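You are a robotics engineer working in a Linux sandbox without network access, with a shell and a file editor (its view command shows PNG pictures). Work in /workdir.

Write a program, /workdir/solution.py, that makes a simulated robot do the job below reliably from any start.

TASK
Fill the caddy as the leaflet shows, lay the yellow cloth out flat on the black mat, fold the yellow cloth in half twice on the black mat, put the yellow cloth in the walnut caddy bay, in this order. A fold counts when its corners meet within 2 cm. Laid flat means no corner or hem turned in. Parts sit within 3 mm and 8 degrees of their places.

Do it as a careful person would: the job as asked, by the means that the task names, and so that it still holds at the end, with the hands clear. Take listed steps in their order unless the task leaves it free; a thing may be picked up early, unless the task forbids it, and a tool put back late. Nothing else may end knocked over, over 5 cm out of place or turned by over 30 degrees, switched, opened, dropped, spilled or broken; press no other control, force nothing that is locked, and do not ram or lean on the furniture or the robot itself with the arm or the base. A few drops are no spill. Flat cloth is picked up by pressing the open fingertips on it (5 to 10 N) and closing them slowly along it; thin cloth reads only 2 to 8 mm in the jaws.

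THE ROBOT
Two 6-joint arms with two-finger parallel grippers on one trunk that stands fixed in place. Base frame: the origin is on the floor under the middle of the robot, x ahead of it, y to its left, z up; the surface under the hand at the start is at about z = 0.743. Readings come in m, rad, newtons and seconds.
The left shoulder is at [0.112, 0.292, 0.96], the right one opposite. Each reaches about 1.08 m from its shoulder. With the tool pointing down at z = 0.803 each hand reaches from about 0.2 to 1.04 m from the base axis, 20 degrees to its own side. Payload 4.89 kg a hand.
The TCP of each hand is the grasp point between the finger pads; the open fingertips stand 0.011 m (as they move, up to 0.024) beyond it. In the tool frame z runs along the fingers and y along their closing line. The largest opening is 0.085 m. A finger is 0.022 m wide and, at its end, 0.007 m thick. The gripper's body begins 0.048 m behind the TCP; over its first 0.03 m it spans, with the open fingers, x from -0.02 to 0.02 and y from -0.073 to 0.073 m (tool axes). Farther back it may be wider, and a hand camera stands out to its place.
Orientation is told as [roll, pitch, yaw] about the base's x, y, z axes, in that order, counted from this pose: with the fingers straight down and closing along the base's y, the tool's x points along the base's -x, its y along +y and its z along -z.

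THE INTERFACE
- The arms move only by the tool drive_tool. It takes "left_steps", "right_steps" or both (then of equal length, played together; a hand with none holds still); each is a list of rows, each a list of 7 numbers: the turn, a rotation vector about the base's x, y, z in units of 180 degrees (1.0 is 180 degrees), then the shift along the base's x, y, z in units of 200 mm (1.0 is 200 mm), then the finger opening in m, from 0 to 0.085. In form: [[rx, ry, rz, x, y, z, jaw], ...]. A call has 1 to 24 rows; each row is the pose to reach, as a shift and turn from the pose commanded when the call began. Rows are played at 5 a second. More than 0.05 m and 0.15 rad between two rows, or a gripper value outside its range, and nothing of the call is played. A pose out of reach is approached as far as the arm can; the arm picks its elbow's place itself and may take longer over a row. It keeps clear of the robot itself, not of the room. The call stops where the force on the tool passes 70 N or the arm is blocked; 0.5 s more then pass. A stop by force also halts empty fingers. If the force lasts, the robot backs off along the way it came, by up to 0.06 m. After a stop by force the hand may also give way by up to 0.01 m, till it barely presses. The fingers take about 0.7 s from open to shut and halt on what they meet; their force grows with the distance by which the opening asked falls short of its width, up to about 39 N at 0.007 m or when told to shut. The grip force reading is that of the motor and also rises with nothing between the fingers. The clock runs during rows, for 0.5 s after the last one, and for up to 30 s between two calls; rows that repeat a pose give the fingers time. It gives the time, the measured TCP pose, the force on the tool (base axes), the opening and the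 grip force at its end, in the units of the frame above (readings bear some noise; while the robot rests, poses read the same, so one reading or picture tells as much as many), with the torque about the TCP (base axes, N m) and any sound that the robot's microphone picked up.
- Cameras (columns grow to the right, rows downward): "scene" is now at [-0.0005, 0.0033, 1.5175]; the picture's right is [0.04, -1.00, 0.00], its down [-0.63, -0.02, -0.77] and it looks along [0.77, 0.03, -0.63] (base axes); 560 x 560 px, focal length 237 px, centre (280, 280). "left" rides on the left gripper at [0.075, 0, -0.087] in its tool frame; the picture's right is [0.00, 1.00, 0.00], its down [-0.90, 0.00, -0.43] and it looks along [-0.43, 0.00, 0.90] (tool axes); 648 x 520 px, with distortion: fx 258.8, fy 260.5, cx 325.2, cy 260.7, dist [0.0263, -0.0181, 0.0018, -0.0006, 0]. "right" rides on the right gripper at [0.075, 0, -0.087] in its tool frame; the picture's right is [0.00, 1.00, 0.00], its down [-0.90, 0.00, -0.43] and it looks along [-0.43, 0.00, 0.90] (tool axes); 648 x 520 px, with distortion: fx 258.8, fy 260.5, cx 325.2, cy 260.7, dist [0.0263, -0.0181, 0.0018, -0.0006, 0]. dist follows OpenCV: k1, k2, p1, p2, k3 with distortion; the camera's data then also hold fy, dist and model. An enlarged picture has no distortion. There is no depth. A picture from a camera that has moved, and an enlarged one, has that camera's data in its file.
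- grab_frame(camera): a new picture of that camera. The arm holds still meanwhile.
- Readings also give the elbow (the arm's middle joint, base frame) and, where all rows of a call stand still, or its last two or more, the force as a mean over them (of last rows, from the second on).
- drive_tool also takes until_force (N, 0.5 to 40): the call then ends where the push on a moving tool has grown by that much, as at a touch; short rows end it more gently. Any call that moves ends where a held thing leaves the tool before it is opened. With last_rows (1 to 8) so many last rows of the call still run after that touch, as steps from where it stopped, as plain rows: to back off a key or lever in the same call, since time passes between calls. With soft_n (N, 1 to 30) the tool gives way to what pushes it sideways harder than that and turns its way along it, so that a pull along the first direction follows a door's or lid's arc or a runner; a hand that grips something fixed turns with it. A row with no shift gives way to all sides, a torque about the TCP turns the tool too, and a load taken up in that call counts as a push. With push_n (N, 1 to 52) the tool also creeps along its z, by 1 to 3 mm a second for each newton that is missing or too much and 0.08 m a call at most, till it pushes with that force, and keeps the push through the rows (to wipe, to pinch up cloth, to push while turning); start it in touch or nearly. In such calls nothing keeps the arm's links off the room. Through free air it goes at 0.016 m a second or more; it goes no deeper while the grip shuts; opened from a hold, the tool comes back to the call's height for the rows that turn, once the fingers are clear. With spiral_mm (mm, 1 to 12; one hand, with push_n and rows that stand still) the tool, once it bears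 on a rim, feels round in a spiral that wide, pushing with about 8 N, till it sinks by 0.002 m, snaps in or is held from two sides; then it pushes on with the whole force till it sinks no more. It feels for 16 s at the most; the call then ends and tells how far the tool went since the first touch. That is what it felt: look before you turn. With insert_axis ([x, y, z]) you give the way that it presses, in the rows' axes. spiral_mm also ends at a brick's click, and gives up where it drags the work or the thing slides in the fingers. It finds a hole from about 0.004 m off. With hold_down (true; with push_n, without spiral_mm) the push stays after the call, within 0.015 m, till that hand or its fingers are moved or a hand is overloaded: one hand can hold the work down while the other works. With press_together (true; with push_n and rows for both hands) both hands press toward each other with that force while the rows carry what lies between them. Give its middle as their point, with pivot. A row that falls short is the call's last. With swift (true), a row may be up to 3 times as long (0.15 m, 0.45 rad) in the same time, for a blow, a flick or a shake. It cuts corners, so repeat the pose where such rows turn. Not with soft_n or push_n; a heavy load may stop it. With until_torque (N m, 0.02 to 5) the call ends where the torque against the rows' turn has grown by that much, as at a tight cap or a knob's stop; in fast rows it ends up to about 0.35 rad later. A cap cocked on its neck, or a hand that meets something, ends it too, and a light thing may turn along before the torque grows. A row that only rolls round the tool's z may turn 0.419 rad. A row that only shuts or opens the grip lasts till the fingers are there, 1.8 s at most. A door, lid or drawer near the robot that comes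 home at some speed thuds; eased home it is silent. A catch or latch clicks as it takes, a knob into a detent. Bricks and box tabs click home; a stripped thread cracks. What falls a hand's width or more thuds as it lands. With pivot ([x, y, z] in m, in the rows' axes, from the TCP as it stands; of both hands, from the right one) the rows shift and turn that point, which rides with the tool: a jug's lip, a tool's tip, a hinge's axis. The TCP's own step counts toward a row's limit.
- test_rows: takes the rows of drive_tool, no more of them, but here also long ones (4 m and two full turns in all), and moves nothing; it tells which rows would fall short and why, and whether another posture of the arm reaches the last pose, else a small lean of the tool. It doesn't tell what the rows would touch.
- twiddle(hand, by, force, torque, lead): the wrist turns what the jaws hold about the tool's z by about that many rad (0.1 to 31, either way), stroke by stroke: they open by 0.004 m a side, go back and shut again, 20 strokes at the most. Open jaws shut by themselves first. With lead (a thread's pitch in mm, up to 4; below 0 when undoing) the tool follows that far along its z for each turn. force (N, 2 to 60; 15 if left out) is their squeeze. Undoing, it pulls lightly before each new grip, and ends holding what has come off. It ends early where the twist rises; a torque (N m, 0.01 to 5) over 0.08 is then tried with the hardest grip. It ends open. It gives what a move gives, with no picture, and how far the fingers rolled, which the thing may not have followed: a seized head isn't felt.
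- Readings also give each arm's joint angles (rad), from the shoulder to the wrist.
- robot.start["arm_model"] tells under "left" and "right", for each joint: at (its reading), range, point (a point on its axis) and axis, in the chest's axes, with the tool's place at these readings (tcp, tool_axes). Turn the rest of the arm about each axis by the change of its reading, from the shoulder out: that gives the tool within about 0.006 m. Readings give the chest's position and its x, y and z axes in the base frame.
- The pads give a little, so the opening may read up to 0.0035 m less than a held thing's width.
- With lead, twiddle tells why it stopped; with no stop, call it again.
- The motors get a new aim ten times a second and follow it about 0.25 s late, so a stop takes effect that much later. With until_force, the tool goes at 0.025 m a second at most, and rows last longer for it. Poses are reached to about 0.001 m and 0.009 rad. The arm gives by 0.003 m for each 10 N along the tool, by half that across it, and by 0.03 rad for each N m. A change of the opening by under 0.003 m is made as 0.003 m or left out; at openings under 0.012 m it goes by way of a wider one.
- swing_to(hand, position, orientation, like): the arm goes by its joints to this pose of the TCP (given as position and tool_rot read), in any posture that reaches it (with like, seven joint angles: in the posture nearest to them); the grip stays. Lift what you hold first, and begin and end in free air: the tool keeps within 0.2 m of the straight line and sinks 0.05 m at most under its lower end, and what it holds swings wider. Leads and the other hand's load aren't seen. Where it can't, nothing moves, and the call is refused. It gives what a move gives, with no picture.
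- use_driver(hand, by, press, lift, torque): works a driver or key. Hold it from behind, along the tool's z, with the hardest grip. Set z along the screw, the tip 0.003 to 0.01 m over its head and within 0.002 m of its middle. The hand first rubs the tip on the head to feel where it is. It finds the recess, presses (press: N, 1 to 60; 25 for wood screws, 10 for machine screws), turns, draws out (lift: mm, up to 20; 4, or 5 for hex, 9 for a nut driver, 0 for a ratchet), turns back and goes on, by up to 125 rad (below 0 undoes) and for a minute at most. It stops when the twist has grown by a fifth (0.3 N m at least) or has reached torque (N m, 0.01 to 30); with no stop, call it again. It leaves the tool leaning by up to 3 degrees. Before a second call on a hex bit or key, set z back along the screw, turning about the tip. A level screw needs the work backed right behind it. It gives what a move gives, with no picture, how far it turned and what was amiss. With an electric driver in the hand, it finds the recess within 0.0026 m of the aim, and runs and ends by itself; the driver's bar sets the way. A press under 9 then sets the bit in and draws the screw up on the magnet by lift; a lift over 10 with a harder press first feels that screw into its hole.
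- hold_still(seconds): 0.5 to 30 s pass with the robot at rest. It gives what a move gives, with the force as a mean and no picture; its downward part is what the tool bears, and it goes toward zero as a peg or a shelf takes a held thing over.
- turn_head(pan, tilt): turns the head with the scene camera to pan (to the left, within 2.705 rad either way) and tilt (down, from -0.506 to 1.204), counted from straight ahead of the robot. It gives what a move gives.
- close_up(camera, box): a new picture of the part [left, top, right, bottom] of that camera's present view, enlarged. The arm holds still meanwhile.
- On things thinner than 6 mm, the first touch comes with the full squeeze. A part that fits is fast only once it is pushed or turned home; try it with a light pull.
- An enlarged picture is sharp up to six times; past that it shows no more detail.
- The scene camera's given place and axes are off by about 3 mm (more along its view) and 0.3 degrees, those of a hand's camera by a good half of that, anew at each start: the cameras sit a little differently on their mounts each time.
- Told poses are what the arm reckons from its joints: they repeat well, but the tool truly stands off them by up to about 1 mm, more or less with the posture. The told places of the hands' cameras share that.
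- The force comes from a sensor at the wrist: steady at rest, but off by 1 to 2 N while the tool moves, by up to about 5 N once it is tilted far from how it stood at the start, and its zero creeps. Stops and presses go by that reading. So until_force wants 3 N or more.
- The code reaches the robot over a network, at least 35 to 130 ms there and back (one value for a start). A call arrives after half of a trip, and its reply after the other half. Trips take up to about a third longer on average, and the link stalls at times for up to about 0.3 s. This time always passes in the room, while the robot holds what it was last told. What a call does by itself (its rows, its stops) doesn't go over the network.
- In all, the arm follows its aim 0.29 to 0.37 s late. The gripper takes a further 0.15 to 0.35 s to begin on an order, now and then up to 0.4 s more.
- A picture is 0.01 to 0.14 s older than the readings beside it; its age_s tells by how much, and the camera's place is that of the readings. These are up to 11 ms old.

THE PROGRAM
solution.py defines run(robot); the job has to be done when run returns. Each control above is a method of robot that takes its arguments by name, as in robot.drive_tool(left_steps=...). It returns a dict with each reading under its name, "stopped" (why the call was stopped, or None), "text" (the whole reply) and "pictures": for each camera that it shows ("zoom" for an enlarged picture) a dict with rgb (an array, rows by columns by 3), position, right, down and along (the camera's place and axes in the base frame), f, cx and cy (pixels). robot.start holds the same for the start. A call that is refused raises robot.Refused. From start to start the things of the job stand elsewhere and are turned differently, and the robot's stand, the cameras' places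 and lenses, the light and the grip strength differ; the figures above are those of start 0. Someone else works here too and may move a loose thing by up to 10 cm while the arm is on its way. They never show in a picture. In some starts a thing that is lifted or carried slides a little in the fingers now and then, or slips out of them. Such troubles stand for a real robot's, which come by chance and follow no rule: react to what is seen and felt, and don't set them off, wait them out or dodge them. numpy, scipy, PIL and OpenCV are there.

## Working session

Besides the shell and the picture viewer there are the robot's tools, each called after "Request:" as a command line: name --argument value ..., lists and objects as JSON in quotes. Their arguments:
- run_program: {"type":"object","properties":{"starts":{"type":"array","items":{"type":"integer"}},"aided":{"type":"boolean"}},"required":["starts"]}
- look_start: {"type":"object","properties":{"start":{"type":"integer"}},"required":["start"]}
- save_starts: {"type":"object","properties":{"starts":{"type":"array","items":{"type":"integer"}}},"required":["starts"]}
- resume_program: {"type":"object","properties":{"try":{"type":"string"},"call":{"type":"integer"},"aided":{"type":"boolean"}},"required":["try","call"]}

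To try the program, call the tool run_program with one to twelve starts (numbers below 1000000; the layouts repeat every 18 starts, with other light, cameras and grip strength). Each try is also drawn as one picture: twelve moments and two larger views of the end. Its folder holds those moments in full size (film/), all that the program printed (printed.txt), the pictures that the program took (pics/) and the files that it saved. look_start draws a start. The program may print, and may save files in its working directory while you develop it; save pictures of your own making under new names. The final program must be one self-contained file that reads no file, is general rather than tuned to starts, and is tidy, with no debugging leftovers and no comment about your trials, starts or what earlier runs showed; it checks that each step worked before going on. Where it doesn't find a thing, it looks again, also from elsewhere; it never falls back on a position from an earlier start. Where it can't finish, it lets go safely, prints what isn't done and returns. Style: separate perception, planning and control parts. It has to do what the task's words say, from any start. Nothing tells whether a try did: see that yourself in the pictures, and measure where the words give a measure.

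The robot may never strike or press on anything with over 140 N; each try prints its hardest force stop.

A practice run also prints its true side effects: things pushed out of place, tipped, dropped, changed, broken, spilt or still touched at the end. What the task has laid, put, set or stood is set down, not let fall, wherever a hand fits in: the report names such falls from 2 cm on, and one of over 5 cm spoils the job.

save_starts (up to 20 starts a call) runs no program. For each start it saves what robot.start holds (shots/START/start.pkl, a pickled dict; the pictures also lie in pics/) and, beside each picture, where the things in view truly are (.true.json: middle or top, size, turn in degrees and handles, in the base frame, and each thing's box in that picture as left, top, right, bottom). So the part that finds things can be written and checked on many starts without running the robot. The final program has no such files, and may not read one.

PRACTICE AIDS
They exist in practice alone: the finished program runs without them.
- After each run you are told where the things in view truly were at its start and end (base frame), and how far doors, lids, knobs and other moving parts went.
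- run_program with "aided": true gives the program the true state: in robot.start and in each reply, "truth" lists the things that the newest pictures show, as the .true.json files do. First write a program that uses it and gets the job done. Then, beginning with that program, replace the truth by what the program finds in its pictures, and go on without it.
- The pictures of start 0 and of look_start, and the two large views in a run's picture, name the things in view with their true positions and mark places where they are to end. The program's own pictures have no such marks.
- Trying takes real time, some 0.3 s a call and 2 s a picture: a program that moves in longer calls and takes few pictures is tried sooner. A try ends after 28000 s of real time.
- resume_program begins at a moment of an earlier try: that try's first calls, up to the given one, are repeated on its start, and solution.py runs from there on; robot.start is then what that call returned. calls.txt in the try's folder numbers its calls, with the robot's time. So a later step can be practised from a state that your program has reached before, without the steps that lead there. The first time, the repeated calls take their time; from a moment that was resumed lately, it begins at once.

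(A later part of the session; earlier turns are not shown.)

```bash
cd /workdir; cat src/a_geometry.py src/b1_kit.py
```

```text
import copy
import functools
import itertools
import re
from dataclasses import dataclass, field, replace

import cv2
import numpy as np
from scipy import ndimage, optimize, spatial
from scipy.spatial.transform import Rotation

# =============================================================================
# Geometry: frames, cameras and the arms' reach
# =============================================================================

LEFT, RIGHT = "left", "right"
HANDS = (LEFT, RIGHT)
OUTWARD = {LEFT: 1.0, RIGHT: -1.0}
UP = np.array([0.0, 0.0, 1.0])
FINGERS_DOWN = np.diag([-1.0, 1.0, -1.0])
MAX_JAW = 0.085


def unit(v):
    v = np.asarray(v, float)
    return v / max(np.linalg.norm(v), 1e-12)


def dist(a, b):
    return float(np.linalg.norm(np.asarray(a, float) - np.asarray(b, float)))


def heading(angle):
    return np.array([np.cos(angle), np.sin(angle)])


def bearing(v):
    return float(np.arctan2(v[1], v[0]))


def across(v):
    """The plane vector v turned left by a right angle."""
    return np.array([-v[1], v[0]])


def wrap(angle, period=2 * np.pi):
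    return (angle + period / 2) % period - period / 2


def at_height(xy, z):
    return np.array([xy[0], xy[1], z], float)


def turn(rotvec):
    return cv2.Rodrigues(np.array(rotvec, float))[0]


def turn_z(angle):
    c, s = np.cos(angle), np.sin(angle)
    return np.array([[c, -s, 0.0], [s, c, 0.0], [0.0, 0.0, 1.0]])


def turn_between(a, b):
    """The shortest rotation that takes direction a to direction b."""
    axis = np.cross(a, b)
    return turn(unit(axis) * np.arctan2(np.linalg.norm(axis), np.dot(a, b)))


def tool_axes(yaw=0.0, lean=(0.0, 0.0)):
    """Tool axes: fingers down and turned by yaw, then pointed toward the plane vector lean by its length (rad)."""
    return turn([lean[1], -lean[0], 0.0]) @ turn_z(yaw) @ FINGERS_DOWN


def yaw_and_lean(axes):
    lean = unit(axes[:2, 2]) * np.arctan2(np.hypot(*axes[:2, 2]), -axes[2, 2])
    upright = turn([-lean[1], lean[0], 0.0]) @ axes @ FINGERS_DOWN
    return bearing(upright[:, 0]), lean


@dataclass
class Pose:
    """A place and three axes (columns) in the base frame."""
    p: np.ndarray
    axes: np.ndarray

    def __matmul__(self, other):
        return Pose(self.p + self.axes @ other.p, self.axes @ other.axes)

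    def inverse(self):
        return Pose(-self.axes.T @ self.p, self.axes.T)

    def shifted(self, shift):
        return Pose(self.p + shift, self.axes)

    def raised(self, height):
        return self.shifted(height * UP)

    def at_z(self, z):
        return Pose(at_height(self.p, z), self.axes)

    def to_base(self, points):
        return np.asarray(points) @ self.axes.T + self.p

    def to_local(self, points):
        return (np.asarray(points) - self.p) @ self.axes


def fingertip_reach(jaw):
    """How far the fingertips stand beyond the TCP at this opening."""
    return 0.024 - 0.057 + np.sqrt(0.057 ** 2 - (jaw / 2 - 0.006) ** 2)


class View:
    """A picture together with its camera."""

    def __init__(self, picture, camera):
        self.camera = camera
        self.gain = np.ones(3)
        self.hidden = None
        self.rgb = np.ascontiguousarray(picture["rgb"])
        axes = np.column_stack([picture[name] for name in ("right", "down", "along")])
        u, _, vt = np.linalg.svd(axes)
        self.pose = Pose(np.array(picture["position"], float), u @ vt)
        self.focal = np.array([picture["f"], picture.get("fy", picture["f"])], float)
        self.centre = np.array([picture["cx"], picture["cy"]], float) - 0.5
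        self.lens = np.array(picture.get("dist", np.zeros(5)), float)
        self.size = np.array(self.rgb.shape[1::-1])

    def _distort(self, xy):
        if not self.lens.any():
            return xy
        k1, k2, p1, p2, k3 = self.lens
        x, y = xy[..., 0], xy[..., 1]
        r2 = x * x + y * y
        capped = np.minimum(r2, 3.2)
        radial = 1 + capped * (k1 + capped * (k2 + capped * k3))
        return np.stack([x * radial + 2 * p1 * x * y + p2 * (capped + 2 * x * x),
                         y * radial + p1 * (capped + 2 * y * y) + 2 * p2 * x * y], -1)

    def project(self, points):
        local = self.pose.to_local(points)
        return self._distort(local[..., :2] / np.maximum(local[..., 2:], 1e-3)) * self.focal + self.centre

    def rays(self, pixels):
        target = (np.asarray(pixels, float) - self.centre) / self.focal
        xy = target
        for _ in range(6 if self.lens.any() else 0):
            xy = xy + target - self._distort(xy)
        return np.concatenate([xy, np.ones_like(xy[..., :1])], -1) @ self.pose.axes.T

    def on_plane(self, pixels, z):
        rays = self.rays(pixels)
        return self.pose.p + rays * (z - self.pose.p[2]) / np.minimum(rays[..., 2:], -1e-6)

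    def corrected(self, errors):
        """The same picture, with its camera moved by the mounting error given for it."""
        view = copy.copy(self)
        if self.camera in errors:
            view.pose = self.pose @ errors[self.camera]
        return view

    def hiding(self, mask):
        """The same view, with these pixels hidden too."""
        view = copy.copy(self)
        view.hidden = mask if self.hidden is None else self.hidden | mask
        return view

    def shades(self):
        return np.log(self.rgb.astype(np.float32) + 25)

    def shows(self, pixels, margin=0):
        """Which pixels lie inside the picture and are not hidden."""
        inside = np.all((pixels >= margin) & (pixels <= self.size - 1 - margin), -1)
        return inside if self.hidden is None else inside & (sample(self.hidden, pixels) == 0)


def sample(image, pixels):
    """Bilinear samples of an image at (column, row) places; zero outside it."""
    pixels = np.asarray(pixels, np.float32)
    flat = pixels.reshape(-1, 2)
    padded = np.concatenate([flat, np.zeros((1024 - len(flat) % 1024, 2), np.float32)]).reshape(-1, 1024, 2)
    values = cv2.remap(image, padded, None, cv2.INTER_LINEAR)
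    return values.reshape(-1, *image.shape[2:])[:len(flat)].reshape(pixels.shape[:-1] + image.shape[2:])


class Grid:
    """A level map of the table: rows run along x, columns along y."""

    def __init__(self, low, high, step):
        self.low, self.step = np.array(low[:2], float), step
        self.shape = tuple(int(n) for n in np.ceil((np.array(high[:2]) - self.low) / step))

    @classmethod
    def around(cls, centre, half, step):
        return cls(np.asarray(centre[:2]) - half, np.asarray(centre[:2]) + half, step)

    def points(self, z):
        rows, columns = np.indices(self.shape)
        return np.stack([self.low[0] + rows * self.step, self.low[1] + columns * self.step, np.full(self.shape, z)], -1)

    def to_xy(self, pixels):
        return np.asarray(pixels, float)[..., ::-1] * self.step + self.low

    def to_pixels(self, xy):
        return ((np.asarray(xy, float)[..., :2] - self.low) / self.step)[..., ::-1]

    def rectify(self, view, image, z):
        return sample(image, view.project(self.points(z)))


class ArmModel:
    """Closed-form reach of one arm, with the lengths taken from the robot's own arm model."""

    def __init__(self, model, chest):
        points = np.array(model["point"]) + chest
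        tcp = np.array(model["tcp"]) + chest
        normal = unit(model["axis"][1])

        def in_plane(v):
            return float(np.linalg.norm(v - normal * (v @ normal)))

        self.base = points[0]
        self.upper, self.fore = in_plane(points[3] - points[1]), in_plane(points[4] - points[3])
        self.offset = float((tcp - self.base) @ normal)
        tool_z = np.array(model["tool_axes"])[2]
        self.hand = float((tcp - points[5]) @ tool_z)
        self.wrist = in_plane(tcp - self.hand * tool_z - points[5])
        self.roll_limit = model["range"][6][1] - 0.05

    def azimuth(self, point):
        reach = point[:2] - self.base[:2]
        return bearing(reach) - np.arcsin(np.clip(self.offset / np.linalg.norm(reach), -1, 1))

    def posture(self, pose):
        """The reach to spare (negative where the pose can't be taken) and the wrist's two joint centres."""
        centre = pose.p - self.hand * pose.axes[:, 2]
        azimuth = self.azimuth(centre)
        radial, normal = at_height(heading(azimuth), 0), at_height(heading(azimuth + np.pi / 2), 0)
        link = np.cross(pose.axes[:, 2], normal)
        if np.linalg.norm(link) < 0.3:
            return -1.0, centre, centre
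        link = unit(link)
        first = centre - self.wrist * link
        span = np.hypot((first - self.base) @ radial, first[2] - self.base[2])
        spare = min(self.upper + self.fore - 0.003 - span, span - 0.16)
        return (spare if abs(self.roll(pose)) < self.roll_limit else -1.0), centre, first - self.offset * normal

    def roll(self, pose):
        """The angle of the last joint, counted like a yaw."""
        normal = at_height(heading(self.azimuth(pose.p - self.hand * pose.axes[:, 2]) + np.pi / 2), 0)
        link = np.cross(pose.axes[:, 2], normal)
        return float(np.arctan2(-pose.axes[:, 1] @ link, -pose.axes[:, 0] @ link))

    def capsules(self, pose, jaw):
        """The forearm, the wrist and the hand as rows of two end points and a radius."""
        _, centre, first = self.posture(pose)
        normal = at_height(heading(self.azimuth(centre) + np.pi / 2), 0) * np.sign(self.offset)
        second = first + abs(self.offset) * normal
        span = max(dist(first, self.base), 1e-3)
        along = (span ** 2 + self.upper ** 2 - self.fore ** 2) / (2 * span)
        line = unit(first - self.base)
        elbow = self.base + line * along + unit(UP - line * line[2]) * np.sqrt(max(self.upper ** 2 - along ** 2, 0.0))
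        link = unit(centre - second)
        arm = [(elbow, elbow + 0.15 * normal, 0.062), (elbow, first, 0.043), (first - 0.015 * normal, second, 0.044),
               (second - 0.015 * link, centre, 0.044)]
        tip, half = fingertip_reach(jaw), jaw / 2 + 0.004
        hand = [((0, 0, -self.hand - 0.02), (0, 0, -0.1), 0.044), ((0.083, 0, -0.1), (0.04, 0, -0.13), 0.031),
                ((-0.045, 0, -0.1), (-0.045, 0, -0.145), 0.02), ((0, -0.04 - half / 3, -0.07), (0, 0.04 + half / 3, -0.07), 0.025),
                ((0, half, tip - 0.008), (0, half + 0.008, -0.06), 0.014), ((0, -half, tip - 0.008), (0, -half - 0.008, -0.06), 0.014)]
        return np.array([[*a, *b, r] for a, b, r in arm] + [[*pose.to_base(a), *pose.to_base(b), r] for a, b, r in hand])

    def spare(self, pose):
        return self.posture(pose)[0]

    def reaches(self, *poses):
        return all(self.spare(pose) > 0 for pose in poses)

    def leaning(self, point, yaw, lean=(0.0, 0.0), spare=0.01):
        """The pose at this point, leaning away from the shoulder no more than the reach asks."""
        outward = heading(self.azimuth(point))
        poses = [Pose(np.array(point, float), tool_axes(yaw, lean + outward * extra)) for extra in np.arange(0, 1.45, 0.05)]
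        return next((pose for pose in poses if self.spare(pose) > spare), max(poses, key=self.spare))

    def angles(self, pose):
        """Yaw and lean of a pose, with the yaw counted the way round that the wrist can go."""
        yaw, lean = yaw_and_lean(pose.axes)
        ahead = self.azimuth(pose.p - self.hand * pose.axes[:, 2]) + self.roll(pose)
        return np.array([ahead + wrap(yaw - ahead), *lean])

    def between(self, start, goal, count):
        """So many even steps from one pose to another."""
        first, last = self.angles(start), self.angles(goal)
        shares = np.arange(1, count + 1) / count
        return [Pose(start.p + share * (goal.p - start.p), tool_axes(yaw, lean))
                for share, (yaw, *lean) in zip(shares, first + shares[:, None] * (last - first))]

    def turning(self, start, goal):
        """The angle that the way between two poses would turn through at its fastest rate."""
        frames = [pose.axes for pose in [start, *self.between(start, goal, 6)]]
        return 6 * max(np.linalg.norm(cv2.Rodrigues(b @ a.T)[0]) for a, b in zip(frames, frames[1:]))


def capsule_gap(first, second):
    """The least gap between two sets of capsules."""
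    a, b = first[:, None, 0:3], second[None, :, 0:3]
    u, v = first[:, None, 3:6] - a, second[None, :, 3:6] - b
    uu, uv, vv, uw, vw = (np.sum(p * q, -1) for p, q in ((u, u), (u, v), (v, v), (u, a - b), (v, a - b)))
    s = np.clip((uv * vw - vv * uw) / np.maximum(uu * vv - uv ** 2, 1e-12), 0, 1)
    t = np.clip((uv * s + vw) / np.maximum(vv, 1e-12), 0, 1)
    s = np.clip((uv * t - uw) / np.maximum(uu, 1e-12), 0, 1)
    gaps = np.linalg.norm(a + s[..., None] * u - b - t[..., None] * v, axis=-1)
    return float(np.min(gaps - first[:, None, 6] - second[None, :, 6]))


def slab(x, stations):
    """Corners of a convex piece that spans +-x, from (z, y from, y to) stations."""
    return np.array([[sx * x, y, z] for z, *ys in stations for y in ys for sx in (-1, 1)])


def finger_pieces(jaw):
    """The fingers, their links and the palm as convex pieces in the tool frame."""
    tip, half = fingertip_reach(jaw), jaw / 2
    finger = [slab(0.011, [(tip, half, half + 0.007), (tip - 0.02, half, half + 0.009)]),
              slab(0.011, [(tip - 0.02, half, half + 0.009), (tip - 0.038, half, half + 0.014)]),
              slab(0.0195, [(tip - 0.039, half + 0.002, half + 0.015), (tip - 0.055, half - 0.004, half + 0.031),
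                            (-0.078, 0.006, 0.060 + 0.3 * half), (-0.095, 0.006, 0.045)])]
    palm = [slab(0.02, [(-0.048, -0.02, 0.02), (-0.09, -0.045, 0.045)])]
    return finger + [piece * (1, -1, 1) for piece in finger] + palm


def hand_pieces(jaw):
    """The whole hand with its camera as convex pieces in the tool frame."""
    ring = np.array([[*heading(a) * 0.043, z] for a in np.arange(8) * np.pi / 4 for z in (-0.072, -0.2)])
    camera = slab(0.021, [(-0.08, -0.018, 0.018), (-0.125, -0.018, 0.018)]) + (0.083, 0, 0)
    plug = slab(0.012, [(-0.095, -0.018, 0.018), (-0.15, -0.018, 0.018)]) - (0.05, 0, 0)
    return finger_pieces(jaw) + [ring, camera, plug]


# =============================================================================
# What the things of the job look like, and where the leaflet puts the parts
# =============================================================================

TABLE_Z = 0.740
MAT_Z = 0.743
MAT_SIDE = 0.37
CADDY_Z = 0.774
CADDY_SIZE = (0.324, 0.220)
HOLE_DEPTH = 0.016
BAY_Z = 0.746
BAY_CENTRE = (-0.056, 0.0)
BAY_SIZE = (0.196, 0.204)
LEAFLET_SIZE = (0.193, 0.42, 0.265)
PEN_SOCKET = (0.066, 0.0, 0.008)
CLOTH_SIDE = 0.295

# Colours are mixtures of (share, mean, spread) in redness, blueness and log brightness against the table nearby.
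MAT_DARKER = 0.5
GROUND = {
    "table": [(0.75, (0.0, 0.0, 0.0), (0.025, 0.02, 0.12)), (0.25, (0.05, -0.02, -0.25), (0.08, 0.04, 0.4))],
    "mat": [(0.8, (0.0, 0.0, -0.5), (0.016, 0.016, 0.11)), (0.2, (0.0, 0.0, -0.9), (0.03, 0.03, 0.45))],
}
PAINTS = {
    "amber": [(0.7, (0.45, -0.82, -0.44), (0.06, 0.2, 0.35)), (0.3, (0.22, -0.36, -0.4), (0.1, 0.13, 0.4))],
    "beech": [(1.0, (0.19, -0.32, 0.17), (0.04, 0.05, 0.25))],
    "black": [(0.8, (-0.03, 0.0, -0.8), (0.04, 0.04, 0.4)), (0.2, (-0.02, 0.01, 0.3), (0.04, 0.04, 0.45))],
    "blue": [(1.0, (-0.31, 0.44, -0.33), (0.11, 0.14, 0.35))],
    "cork": [(1.0, (0.25, -0.43, -0.07), (0.04, 0.06, 0.32))],
    "felt": [(1.0, (-0.05, -0.06, -0.4), (0.06, 0.05, 0.25))],
    "green": [(1.0, (-0.47, -0.28, 0.08), (0.11, 0.07, 0.28))],
    "lid": [(0.4, (-0.08, -0.24, 0.05), (0.09, 0.11, 0.25)), (0.4, (-0.37, -0.22, -0.25), (0.08, 0.05, 0.22)),
            (0.2, (-0.05, -0.01, 0.62), (0.05, 0.06, 0.3))],
    "mint": [(1.0, (-0.13, -0.12, 0.12), (0.04, 0.04, 0.3))],
    "olive": [(0.7, (-0.1, -0.45, -0.45), (0.06, 0.07, 0.27)), (0.3, (-0.16, -0.24, -0.43), (0.06, 0.08, 0.25))],
    "pine": [(1.0, (0.09, -0.26, 0.43), (0.04, 0.04, 0.25))],
    "umber": [(0.6, (0.15, -0.18, -1.1), (0.06, 0.05, 0.35)), (0.4, (0.03, -0.07, -0.5), (0.07, 0.04, 0.4))],
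    "white": [(0.55, (-0.03, -0.06, 0.3), (0.04, 0.04, 0.3)), (0.45, (0.04, -0.15, 0.25), (0.04, 0.04, 0.3))],
    "cloth": [(0.7, (0.19, -0.95, 0.4), (0.04, 0.07, 0.25)), (0.3, (0.18, -0.78, 0.0), (0.06, 0.17, 0.55))],
    "walnut": [(1.0, (0.2, -0.22, -0.25), (0.035, 0.04, 0.3))],
}


@dataclass(frozen=True)
class Kind:
    """A kind of thing that stands on the origin of its frame.

    profile: from the foot up, (height, size of the section there, paint of the band below), in mm; a round section
    has one size and a square one two. hold: the height at which it is gripped, and bite: how far the fingertips
    reach beyond that point.
    """
    name: str
    profile: tuple
    top: str
    hold: float = 0.0
    bite: float = 0.0

    @property
    def height(self):
        return self.profile[-1][0] / 1000

    @property
    def is_round(self):
        return len(self.profile[0][1]) == 1

    @property
    def is_reversible(self):
        return len(self.profile) == 2

    def size_at(self, height):
        heights, sizes = [row[0] for row in self.profile], np.array([row[1] for row in self.profile])
        return np.array([np.interp(height * 1000, heights, column) for column in sizes.T]) / 1000


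OIL = Kind("oil bottle", ((0, (34,), "amber"), (23.5, (34,), "amber"), (56, (34,), "white"), (62, (34,), "amber"),
                          (73, (18.5,), "amber"), (88, (18.5,), "black")), "black", 0.045, 0.015)
SOAP = Kind("soap bottle", ((0, (28,), "white"), (23, (28,), "white"), (48, (28,), "mint"), (54, (28,), "white"),
                            (66, (18,), "white"), (80, (18.4,), "green")), "green", 0.038, 0.015)
PEN = Kind("pen", ((0, (13,), "white"), (58, (13,), "white"), (58.1, (14,), "blue"), (88, (14,), "blue")), "blue", 0.070, 0.014)
CORK = Kind("cork block", ((0, (22, 50), "cork"), (46, (22, 50), "cork")), "cork", 0.033, 0.013)
TIN = Kind("wax tin", ((0, (44.5,), "olive"), (26, (44.5,), "olive"), (26.1, (45.6,), "olive"), (36, (45.6,), "olive")),
           "lid", 0.029, 0.010)
APPLICATOR = Kind("applicator", ((0, (35,), "felt"), (14, (35,), "felt"), (21, (35,), "beech"), (28, (20,), "beech"),
                                 (41, (25.4,), "beech"), (50, (21,), "beech")), "beech", 0.040, 0.012)
STICK = Kind("filler stick", ((0, (13, 13), "umber"), (52, (13, 13), "umber")), "umber", 0.038, 0.014)
HOLDER = Kind("pen holder", ((0, (170, 44), "pine"), (24, (170, 44), "pine")), "pine")


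@dataclass(frozen=True)
class Hole:
    """A hole in the caddy's own frame (x toward its back), and the kind of part that belongs in it."""
    kind: Kind
    centre: tuple
    size: tuple


HOLES = (  # in the order of the leaflet's steps
    Hole(OIL, (0.1281, 0.0764), (0.035,)),
    Hole(SOAP, (0.1300, 0.0202), (0.029,)),
    Hole(CORK, (0.1340, -0.0763), (0.023, 0.051)),
    Hole(PEN, (0.1340, -0.0280), (0.014,)),
    Hole(APPLICATOR, (0.0779, 0.0202), (0.036,)),
    Hole(TIN, (0.0779, 0.0775), (0.0455,)),
    Hole(STICK, (0.0739, -0.0241), (0.014, 0.014)),
    Hole(STICK, (0.0739, -0.0571), (0.014, 0.014)),
    Hole(STICK, (0.0739, -0.0901), (0.014, 0.014)),
)
```

```bash
cd /workdir; cat src/b3_parts.py
```

```text
# =============================================================================
# Perception: the parts
# =============================================================================

@dataclass(frozen=True)
class Skin:
    """Patches of a kind's surface."""
    points: np.ndarray
    normals: np.ndarray
    areas: np.ndarray
    paints: np.ndarray


@functools.lru_cache(maxsize=None)
def skin_of(kind, spacing):
    patches = []
    for (z0, _, _), (z1, _, paint) in zip(kind.profile, kind.profile[1:]):
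        z0, z1 = z0 / 1000, z1 / 1000
        count = int(np.ceil((z1 - z0) / spacing))
        flare = (kind.size_at(z1)[0] - kind.size_at(z0)[0]) / 2 / (z1 - z0)
        for z in z0 + (np.arange(count) + 0.5) / count * (z1 - z0):
            size = kind.size_at(z)
            points, normals = rim((0, 0), size, z, spacing, margin=spacing / 2)
            girth = np.pi * size[0] if kind.is_round else 2 * size.sum()
            patches.append((points, (normals - flare * UP) / np.hypot(1, flare),
                            girth * (z1 - z0) / count * np.hypot(1, flare), paint))
    for z, normal, paint in ((0.0, -UP, kind.profile[0][2]), (kind.height, UP, kind.top)):
        size = np.resize(kind.size_at(z), 2)
        xs, ys = ((np.arange(n) + 0.5) / n - 0.5 for n in np.ceil(size / spacing).astype(int))
        points = np.array([[x * size[0], y * size[1], z] for x in xs for y in ys if not kind.is_round or np.hypot(x, y) < 0.5])
        patches.append((points, np.tile(normal, (len(points), 1)), size.prod() * (np.pi / 4 if kind.is_round else 1), paint))
    return Skin(np.concatenate([p[0] for p in patches]), np.concatenate([p[1] for p in patches]),
                np.concatenate([np.full(len(p[0]), p[2] / len(p[0])) for p in patches]),
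                np.concatenate([np.full(len(p[0]), p[3]) for p in patches]))


@functools.lru_cache(maxsize=None)
def pieces_of(kind):
    """A kind as convex pieces, one for each band."""
    rings = [rim((0, 0), np.array(size) / 1000, z / 1000, 0.006, margin=0)[0] for z, size, _ in kind.profile]
    return [np.concatenate(pair) for pair in zip(rings, rings[1:])]


@dataclass
class Thing:
    """A thing of some kind at a pose, and how well the pictures bear that out. A tumbled one doesn't rest on level ground."""
    kind: Kind
    pose: Pose
    gain: float = 0.0
    quality: float = 0.0
    share: float = 0.0
    tumbled: bool = False

    @property
    def middle(self):
        return self.pose.to_base(UP * self.kind.height / 2)

    @property
    def upright(self):
        return self.pose.axes[2, 2] > 0.95 and not self.tumbled

    @property
    def score(self):
        return self.gain * self.share * (0.8 if self.tumbled else 1.0)

    def points(self):
        return self.pose.to_base(skin_of(self.kind, 0.004).points)


def mixture(features, paint):
    """How likely these colours are under a paint, against an even spread over all colours."""
    total = 0.0
    for share, mean, spread in paint:
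        squares = np.sum(((features - np.float32(mean)) / np.float32(spread)) ** 2, axis=-1)
        total = total + (1 + squares / 8) ** -5.5 * np.float32(0.1 * share / np.prod(spread))
    return total


def local_mean(features, mask, radius, default):
    """The mean of the masked features round each pixel, tending to the default where there are none."""
    size = mask.shape[::-1]
    stack = np.dstack([features * mask[..., None], mask]).astype(np.float32)
    small = cv2.resize(stack, None, fx=1 / 8, fy=1 / 8, interpolation=cv2.INTER_AREA)
    small = cv2.GaussianBlur(small, (0, 0), radius / 8) + 0.02 * cv2.GaussianBlur(small, (0, 0), radius / 2)
    return cv2.resize((small[..., :-1] + 1e-4 * np.float32(default)) / (small[..., -1:] + 1e-4), size).reshape(features.shape)


class Evidence:
    """For each paint, how much better than the bare scenery it explains each pixel of a view (log odds)."""

    def __init__(self, view, bench):
        red, blue, bright = colours(view)
        chroma, light = np.dstack([red, blue]), np.log(bright + 4)[..., None]
        mat = silhouette(view, bench.mat, [corners_of((0, 0), (MAT_SIDE, MAT_SIDE), MAT_Z)])
        caddy = silhouette(view, bench.caddy, [caddy_block()], grow=3)
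        known = 1 - silhouette(view, bench.leaflet, [leaflet_wedge(0.012)])
        if view.hidden is not None:
            known &= 1 - view.hidden
        teal = cv2.erode((table_colour(view) > 0.9).astype(np.uint8), np.ones((5, 5), np.uint8)) & known & (1 - mat)
        known &= convex_cover(largest_patches(teal | mat | caddy))
        grey = mat & known & (1 - caddy) & (np.hypot(red, blue) < 0.06)
        radius = 0.04 * view.focal[0] / (view.pose.p[2] - TABLE_Z)
        table = local_mean(chroma, teal, radius, (-0.27, -0.01))
        light = light - local_mean(light + MAT_DARKER * mat[..., None], teal | grey, radius, np.median(light) + 0.3)
        self.features = np.dstack([chroma, light])
        beside, reach = np.dstack([chroma - table, light]), np.ones((7, 7), np.uint8)
        scenery = (1 - cv2.erode(mat, reach)) * mixture(beside, GROUND["table"])
        scenery += cv2.dilate(mat, reach) * mixture(self.features, GROUND["mat"])
        self.cloth = mixture(self.features, PAINTS["cloth"])
        scenery += 0.3 * self.cloth + caddy * mixture(self.features, PAINTS["walnut"])
        self.view = view.hiding(1 - known)
        self.strange = known / (1 + scenery)
        self.known = known.astype(np.float32)
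        self.odds = {name: np.log((mixture(self.features, paint) + 0.5) / (scenery + 1.0)).clip(-2.0, 3.0) * self.known
                     for name, paint in PAINTS.items()}

    def explain(self, thing):
        """Takes the pixels of a thing that has been found out of the evidence."""
        self.view = self.view.hiding(silhouette(self.view, thing.pose, pieces_of(thing.kind), grow=1))
        for image in (self.known, self.strange, *self.odds.values()):
            image *= 1 - self.view.hidden


def largest_patches(mask):
    """The connected patches of a mask that are not much smaller than its largest."""
    _, labels = cv2.connectedComponents(cv2.dilate(mask, np.ones((9, 9), np.uint8)))
    sizes = np.bincount(labels[mask > 0], minlength=labels.max() + 1)
    return mask & (sizes[labels] > 0.2 * sizes.max())


def convex_cover(mask):
    cover = np.zeros_like(mask)
    return cv2.fillConvexPoly(cover, cv2.convexHull(cv2.findNonZero(mask)), 1) if mask.any() else cover


def caddy_block():
    return np.vstack([corners_of((0, 0), CADDY_SIZE, z) for z in (TABLE_Z, CADDY_Z)])


def leaflet_wedge(margin=0.0):
    depth, width, height = np.array(LEAFLET_SIZE) + (2 * margin, 2 * margin, margin)
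    return np.vstack([corners_of((0, 0), (depth, width), TABLE_Z),
                      corners_of((0, 0), (0.02 + 2 * margin, width), TABLE_Z + height)])


def weigh(kind, places, axes, evidences, spacing):
    """For a kind at these places and axes: the log odds summed over what is seen of it, and that area (mm^2)."""
    skin = skin_of(kind, spacing)
    axes = np.broadcast_to(axes, (len(places), 3, 3))
    gain, area = np.zeros(len(places)), np.zeros(len(places))
    for evidence in evidences:
        eyes = np.einsum("ni,nij->nj", evidence.view.pose.p - places, axes)
        toward = eyes @ skin.normals.T - np.sum(skin.points * skin.normals, axis=1)
        weights = np.maximum(toward, 0) * (skin.areas * 1e6) / np.linalg.norm(eyes, axis=1, keepdims=True)
        for paint in set(skin.paints):
            chosen = (skin.paints == paint) & weights.any(0)
            pixels = evidence.view.project(places[:, None] + skin.points[chosen] @ axes.transpose(0, 2, 1))
            gain += np.sum(weights[:, chosen] * sample(evidence.odds[paint], pixels), axis=1)
            area += np.sum(weights[:, chosen] * sample(evidence.known, pixels), axis=1)
    return gain / len(evidences), area / len(evidences)


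def refine(thing, evidences, moves, first=0.004, last=0.0003):
    """Slides and turns a thing till it fits the evidence best. moves: rows of a shift and a turn about its middle."""
    pose, step = thing.pose, first
    centre = UP * thing.kind.height / 2
    mixes = np.array(list(itertools.product((0, -1, 1), repeat=len(moves))))
    offsets = mixes[np.abs(mixes).sum(1) <= (3 if len(moves) <= 3 else 1)] @ np.array(moves, float)
    for _ in range(40):
        turns = Rotation.from_rotvec(offsets[:, 3:] * step).as_matrix() @ pose.axes
        places = pose.to_base(centre) + offsets[:, :3] * step - turns @ centre
        spacing = float(np.clip(np.sqrt(thing.kind.size_at(0).max() * thing.kind.height) / 25, 0.001, 0.004))
        gain, area = weigh(thing.kind, places, turns, evidences, spacing * (2 if step > 0.0015 else 1))
        best = int(np.argmax(gain))
        pose = Pose(places[best], turns[best])
        if best == 0:
            step /= 2
            if step < last:
                break
    return replace(thing, pose=pose, gain=gain[best], quality=gain[best] / max(area[best], 20.0))


def level_moves(thing):
    """The ways in which a resting thing can lie differently."""
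    moves = [(1, 0, 0, 0, 0, 0), (0, 1, 0, 0, 0, 0)]
    if thing.upright and thing.kind.is_round:
        return moves
    extent = thing.kind.size_at(0).max() if thing.upright else thing.kind.height
    return moves + [(0, 0, 0, 0, 0, 2 / extent)]


def free_moves(thing):
    """The ways in which a tumbled thing can lie differently."""
    x, y, z = thing.pose.axes.T
    turns = [2 * x / thing.kind.height, 2 * y / thing.kind.height, 2 * z / thing.kind.size_at(0).max()]
    return [(*shift, 0, 0, 0) for shift in (x, y, z)] + [(0, 0, 0, *axis) for axis in turns[:2 if thing.kind.is_round else 3]]


def restings(kind):
    """For each way in which a kind can rest, its poses with the middle of its footprint on the origin."""
    size = np.resize(kind.size_at(0), 2)
    period = 0.1 if kind.is_round else np.pi / 2 if size[0] == size[1] else np.pi
    ways = [(Pose(np.zeros(3), np.eye(3)), period, min(0.5, 0.014 / size.max()))]
    if kind is not HOLDER:
        for width, roll in {size[1]: np.pi / 2, size[0]: 0.0}.items():
            lying = Pose(np.array([-kind.height / 2, 0.0, width / 2]), turn([0, np.pi / 2, 0]) @ turn_z(roll))
            ways.append((lying, 2 * np.pi if kind.is_round else np.pi, 0.3))
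    if kind is TIN:
        ways.append((Pose(kind.height * UP, FINGERS_DOWN), period, 0.5))
    return [[level_pose(0, 0, yaw) @ way for yaw in np.linspace(0, period, int(np.ceil(period / step)), endpoint=False)]
            for way, period, step in ways]


def tumblings(kind):
    """Poses of a kind turned every way about its middle, which lies a little over the origin."""
    size = kind.size_at(0)
    rolls = np.arange(0, 0.1 if kind.is_round else np.pi / 2 if size[0] == size[1] else np.pi, np.pi / 4)
    frames = [turn_z(yaw) @ turn([0, tilt, 0]) @ turn_z(roll) for tilt in np.radians(np.arange(0, 181 if kind.is_round else 91, 22.5))
              for yaw in np.linspace(0, 2 * np.pi, 1 + int(15 * np.sin(tilt)), endpoint=False) for roll in rolls]
    return [Pose(0.008 * UP - axes[:, 2] * kind.height / 2, axes) for axes in frames]


def ground_z(bench, xy):
    """The height of the table, the mat, the caddy or its bay under these places."""
    points = np.concatenate([xy, np.zeros_like(xy[..., :1])], -1)

    def within(pose, centre, size):
        return np.all(np.abs(pose.to_local(points)[..., :2] - centre) < np.array(size) / 2, -1)

    return np.select([within(bench.mat, 0, (MAT_SIDE, MAT_SIDE)), within(bench.caddy, BAY_CENTRE, BAY_SIZE),
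                      within(bench.caddy, 0, CADDY_SIZE)], [MAT_Z, BAY_Z, CADDY_Z], TABLE_Z)


def occupied_places(evidences, bench, grid):
    """The places of a grid, on the ground and above it, just over which most views show something other than scenery."""
    feet = grid.points(0.0).reshape(-1, 3)
    feet[:, 2] = ground_z(bench, feet[:, :2])
    heights = 0.005 + 0.006 * np.arange(9)
    strange, seen = 0.0, 0.0
    for evidence in evidences:
        pixels = evidence.view.project(feet + heights[:, None, None] * UP)
        strange = strange + sample(cv2.dilate(evidence.strange, np.ones((3, 3), np.uint8)), pixels).clip(0, 0.2) / 0.2
        seen = seen + sample(evidence.known, pixels)
    strange, seen = strange[:-1] + strange[1:], seen[:-1] + seen[1:]
    layers, cells = np.nonzero((strange > 0.65 * seen) & (seen > 3))
    return feet[np.unique(cells[layers < 4])], feet[cells] + 0.006 * layers[:, None] * UP


def guesses(kind, places, groups, evidences, keep):
    """For each group of poses, the best few of them shifted to one of these places, with their gains."""
    spacing = round(float(np.sqrt(kind.size_at(0).max() * kind.height) / 3.5), 3)
    paints = set(skin_of(kind, spacing).paints)
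    odds = sum(np.max([sample(e.odds[paint], e.view.project(places + height * UP)) for paint in paints], axis=0)
               for e in evidences for height in (0.004, 0.012, 0.02))
    places = places[np.argsort(-odds)]
    _, firsts = np.unique(np.round(places / (kind.size_at(0).min() / 4)), axis=0, return_index=True)
    places = places[np.sort(firsts)[:300]]
    for ways in groups:
        gains = np.array([weigh(kind, places + way.p, way.axes, evidences, spacing)[0] for way in ways])
        for _ in range(keep):
            way, place = np.unravel_index(np.argmax(gains), gains.shape)
            if gains[way, place] > 0:
                yield ways[way].shifted(places[place]), gains[way, place]
                gains[:, np.linalg.norm(places - places[place], axis=1) < 0.02] = 0.0


def pen_in_holder(holder):
    """Where a pen would stand in the holder's outer sockets."""
    return [Thing(PEN, holder.pose @ Pose(np.array(PEN_SOCKET) * (side, 1, 1), np.eye(3)), np.inf) for side in (-1, 1)]


@functools.lru_cache(maxsize=None)
def fine_pieces(kind):
    """A kind's bands and its two end faces as finely drawn convex pieces, from the foot up."""
    rings = [rim((0, 0), np.array(size) / 1000, z / 1000, size[0] / 12000, margin=0)[0] if kind.is_round
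             else corners_of((0, 0), np.array(size) / 1000, z / 1000) for z, size, _ in kind.profile]
    return [rings[0]] + [np.concatenate(pair) for pair in zip(rings, rings[1:])] + [rings[-1]]


def contour(thing, view, count=90):
    """Points in a thing's frame along the outlines of its bands that a view shows, and their picture normals."""
    pieces = fine_pieces(thing.kind)
    eye = thing.pose.to_local(view.pose.p)[2]
    nearest_first = sorted(pieces, key=lambda piece: abs(piece[:, 2].mean() - eye))
    spacing = np.ptp(view.project(thing.pose.to_base(np.concatenate(pieces))), axis=0).sum() * 2 / count
    fronts, points, normals = [], [], []
    for piece in nearest_first:
        pixels = view.project(thing.pose.to_base(piece))
        order = cv2.convexHull(pixels.astype(np.float32), returnPoints=False).ravel()
        order = np.append(order, order[0])
        sides = np.diff(pixels[order], axis=0)
        lengths = np.maximum(np.linalg.norm(sides, axis=1), 1e-9)
        outward = np.column_stack([sides[:, 1], -sides[:, 0]]) / lengths[:, None]
        marks = np.concatenate([[0.0], np.cumsum(lengths)])
        steps = np.arange(spacing / 2, marks[-1], spacing)
        side = np.searchsorted(marks, steps) - 1
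        along = np.column_stack([np.interp(steps, marks, column) for column in piece[order].T])
        seen = view.project(thing.pose.to_base(along))
        free = np.ones(len(steps), bool)
        for corners, faces in fronts:
            free &= (seen @ faces.T - np.sum(corners * faces, axis=1)).max(1) > 0.3
        fronts.append((pixels[order[:-1]], outward))
        points.append(along[free])
        normals.append(outward[side][free])
    return np.concatenate(points), np.concatenate(normals)


def moved(thing, move):
    """The thing's pose after a shift and a turn about its middle."""
    turned = turn(move[3:])
    return Pose(thing.middle + move[:3] + turned @ (thing.pose.p - thing.middle), turned @ thing.pose.axes)


def snap(thing, views, moves, reaches=(0.003, 0.0015, 0.001)):
    """Fits a thing's outlines to the edges in the pictures, and notes the share of them that lie on an edge."""
    moves = np.array(moves, float)
    for reach in reaches:
        misses, slopes, sharp, slack = [], [], [], []
        for view in views:
            points, normals = contour(thing, view)
            pixels = view.project(thing.pose.to_base(points))
            seen = view.shows(pixels + 2 * normals, 4)
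            if not seen.any():
                continue
            points, normals, pixels = points[seen], normals[seen], pixels[seen]
            scale = view.focal[0] / view.pose.to_local(thing.middle)[2]
            offsets, steep = steepest_step(view.shades, pixels, normals, max(reach * scale, 2.5))
            shifts = [view.project(moved(thing, 1e-4 * move).to_base(points)) - pixels for move in moves]
            slopes.append(np.sum(np.array(shifts) * normals, axis=-1).T * 1e4 / scale)
            misses.append(offsets / scale)
            sharp.append(ramp(steep, 0.008, 0.025))
            slack.append(np.full(len(pixels), 0.0005 + 0.4 / scale))
        if not misses:
            return replace(thing, share=0.0)
        misses, slopes, sharp, slack = (np.concatenate(values) for values in (misses, slopes, sharp, slack))
        step = np.zeros(len(moves))
        for _ in range(4):
            weights = sharp / slack ** 2 / (1 + ((misses - slopes @ step) / np.maximum(slack / 2, reach / 4)) ** 2)
            step = np.linalg.solve((slopes.T * weights) @ slopes + np.eye(len(moves)) * 1e6, (slopes.T * weights) @ misses)
        share = float(np.sum(sharp * (np.abs(misses - slopes @ step) < slack)) / max(len(misses), 30))
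        thing = replace(thing, pose=moved(thing, step @ moves), share=share)
    return thing


def fit(thing, evidences):
    """Fits a thing by its colours and then by its edges."""
    moves = free_moves if thing.tumbled else level_moves
    thing = refine(thing, evidences, moves(thing), last=0.0007 if thing.tumbled else 0.0015)
    return snap(thing, [evidence.view for evidence in evidences], moves(thing))


def find_things(evidences, bench, grid, kinds, fallen):
    """Finds things of these kinds (a kind may be listed more than once) on a grid, the plainest first.

    The kinds listed as fallen are looked for in any pose, the others resting on level ground.
    """
    feet, places = occupied_places(evidences, bench, grid)
    wanted, found, unfitted, fitted = list(kinds), [], [], []
    for kind in dict.fromkeys(kinds if len(feet) else []):
        keep = kinds.count(kind) + 2
        unfitted += [Thing(kind, *guess) for guess in guesses(kind, feet, restings(kind), evidences, keep + 1)]
        if kind in fallen:
            unfitted += [Thing(kind, *guess, tumbled=True) for guess in guesses(kind, places, [tumblings(kind)], evidences, keep)]
    while unfitted or fitted:
        guess = max(unfitted, key=lambda g: g.gain, default=None)
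        thing = max(fitted, key=lambda g: g.score, default=None)
        if thing is None or (guess is not None and guess.gain > 0.8 * thing.score):
            unfitted = [g for g in unfitted if g is not guess]
            guess = fit(guess, evidences)
            fitted += [guess] if guess.quality > 0.4 and guess.share + 0.1 * guess.quality > 0.4 else []
            continue
        found.append(top_first(thing))
        wanted.remove(thing.kind)
        for evidence in evidences:
            evidence.explain(thing)
        unfitted += [g for g in fitted if g is not thing and dist(g.middle, thing.middle) < 0.12]
        fitted = [g for g in fitted if g.kind in wanted and dist(g.middle, thing.middle) >= 0.12]
        if thing.kind is HOLDER:
            unfitted = [g for g in unfitted if g.kind is not PEN or not stands_in(g, thing)] + pen_in_holder(thing)
        unfitted = [g for g in unfitted if g.kind in wanted]
    return found + find_things(evidences, bench, grid, wanted, fallen) if found and wanted else found


def top_first(thing):
    """The thing with the end that is higher, or else nearer the robot, as its top, if its ends are alike."""
    if thing.kind.is_reversible and thing.pose.axes[:, 2] @ (-1.0, 0.0, 4.0) < 0:
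        return replace(thing, pose=thing.pose @ Pose(thing.kind.height * UP, FINGERS_DOWN))
    return thing


def stands_in(thing, holder):
    return bool(np.all(np.abs(holder.pose.to_local(thing.middle)[:2]) < HOLDER.size_at(0) / 2))


def leftover_points(evidences, bench, grid):
    """Points over a grid at which every view shows the cloth, or something else that has not been explained."""
    feet = grid.points(0.0)[::2, ::2].reshape(-1, 3)
    feet[:, 2] = ground_z(bench, feet[:, :2])
    layers = []
    for height in np.arange(0.005, 0.09, 0.007):
        against, seen = 0.0, 0.0
        for evidence in evidences:
            pixels = evidence.view.project(feet + height * UP)
            known = sample(evidence.known, pixels)
            against = against + known * (sample(evidence.cloth, pixels) < 0.3) * (sample(evidence.strange, pixels) < 0.12)
            seen = seen + known
        feet = feet[(against < 0.5) & (seen > 2.5)]
        layers.append(feet + height * UP)
    return np.concatenate(layers)


def find_in_hand(kind, view, tool, held):
    """The held part as the hand's camera sees it, looked for where it was gripped and where it may have slid to."""
    view = copy.copy(view)
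    view.hidden = None
    x, y, z = tool.axes.T
    moves = [(*x, 0, 0, 0), (*y, 0, 0, 0), (*z, 0, 0, 0), (0, 0, 0, *y / 0.03)]
    gripped = Thing(kind, tool @ held)
    best = snap(gripped, [view], moves)
    if best.share < 0.55:
        for drop, shift, pitch in itertools.product((0, 0.005, 0.01, 0.016), (0, -0.005, 0.005), np.arange(-0.8, 0.81, 0.2)):
            slid_to = replace(gripped, pose=moved(gripped, np.concatenate([shift * x - drop * UP, pitch * y])))
            other = snap(slid_to, [view], moves, reaches=(0.004, 0.003, 0.0015, 0.001))
            best = other if other.share > best.share + 0.03 else best
    return best


def has_slid(gripped, seen, eye):
    """Whether a held part has plainly turned or moved across the line of sight."""
    aside = np.linalg.norm(np.cross(seen.pose.p - gripped.p, unit(gripped.p - eye)))
    return aside > 0.002 or dist(seen.pose.axes[:, 2], gripped.axes[:, 2]) > 0.08
```

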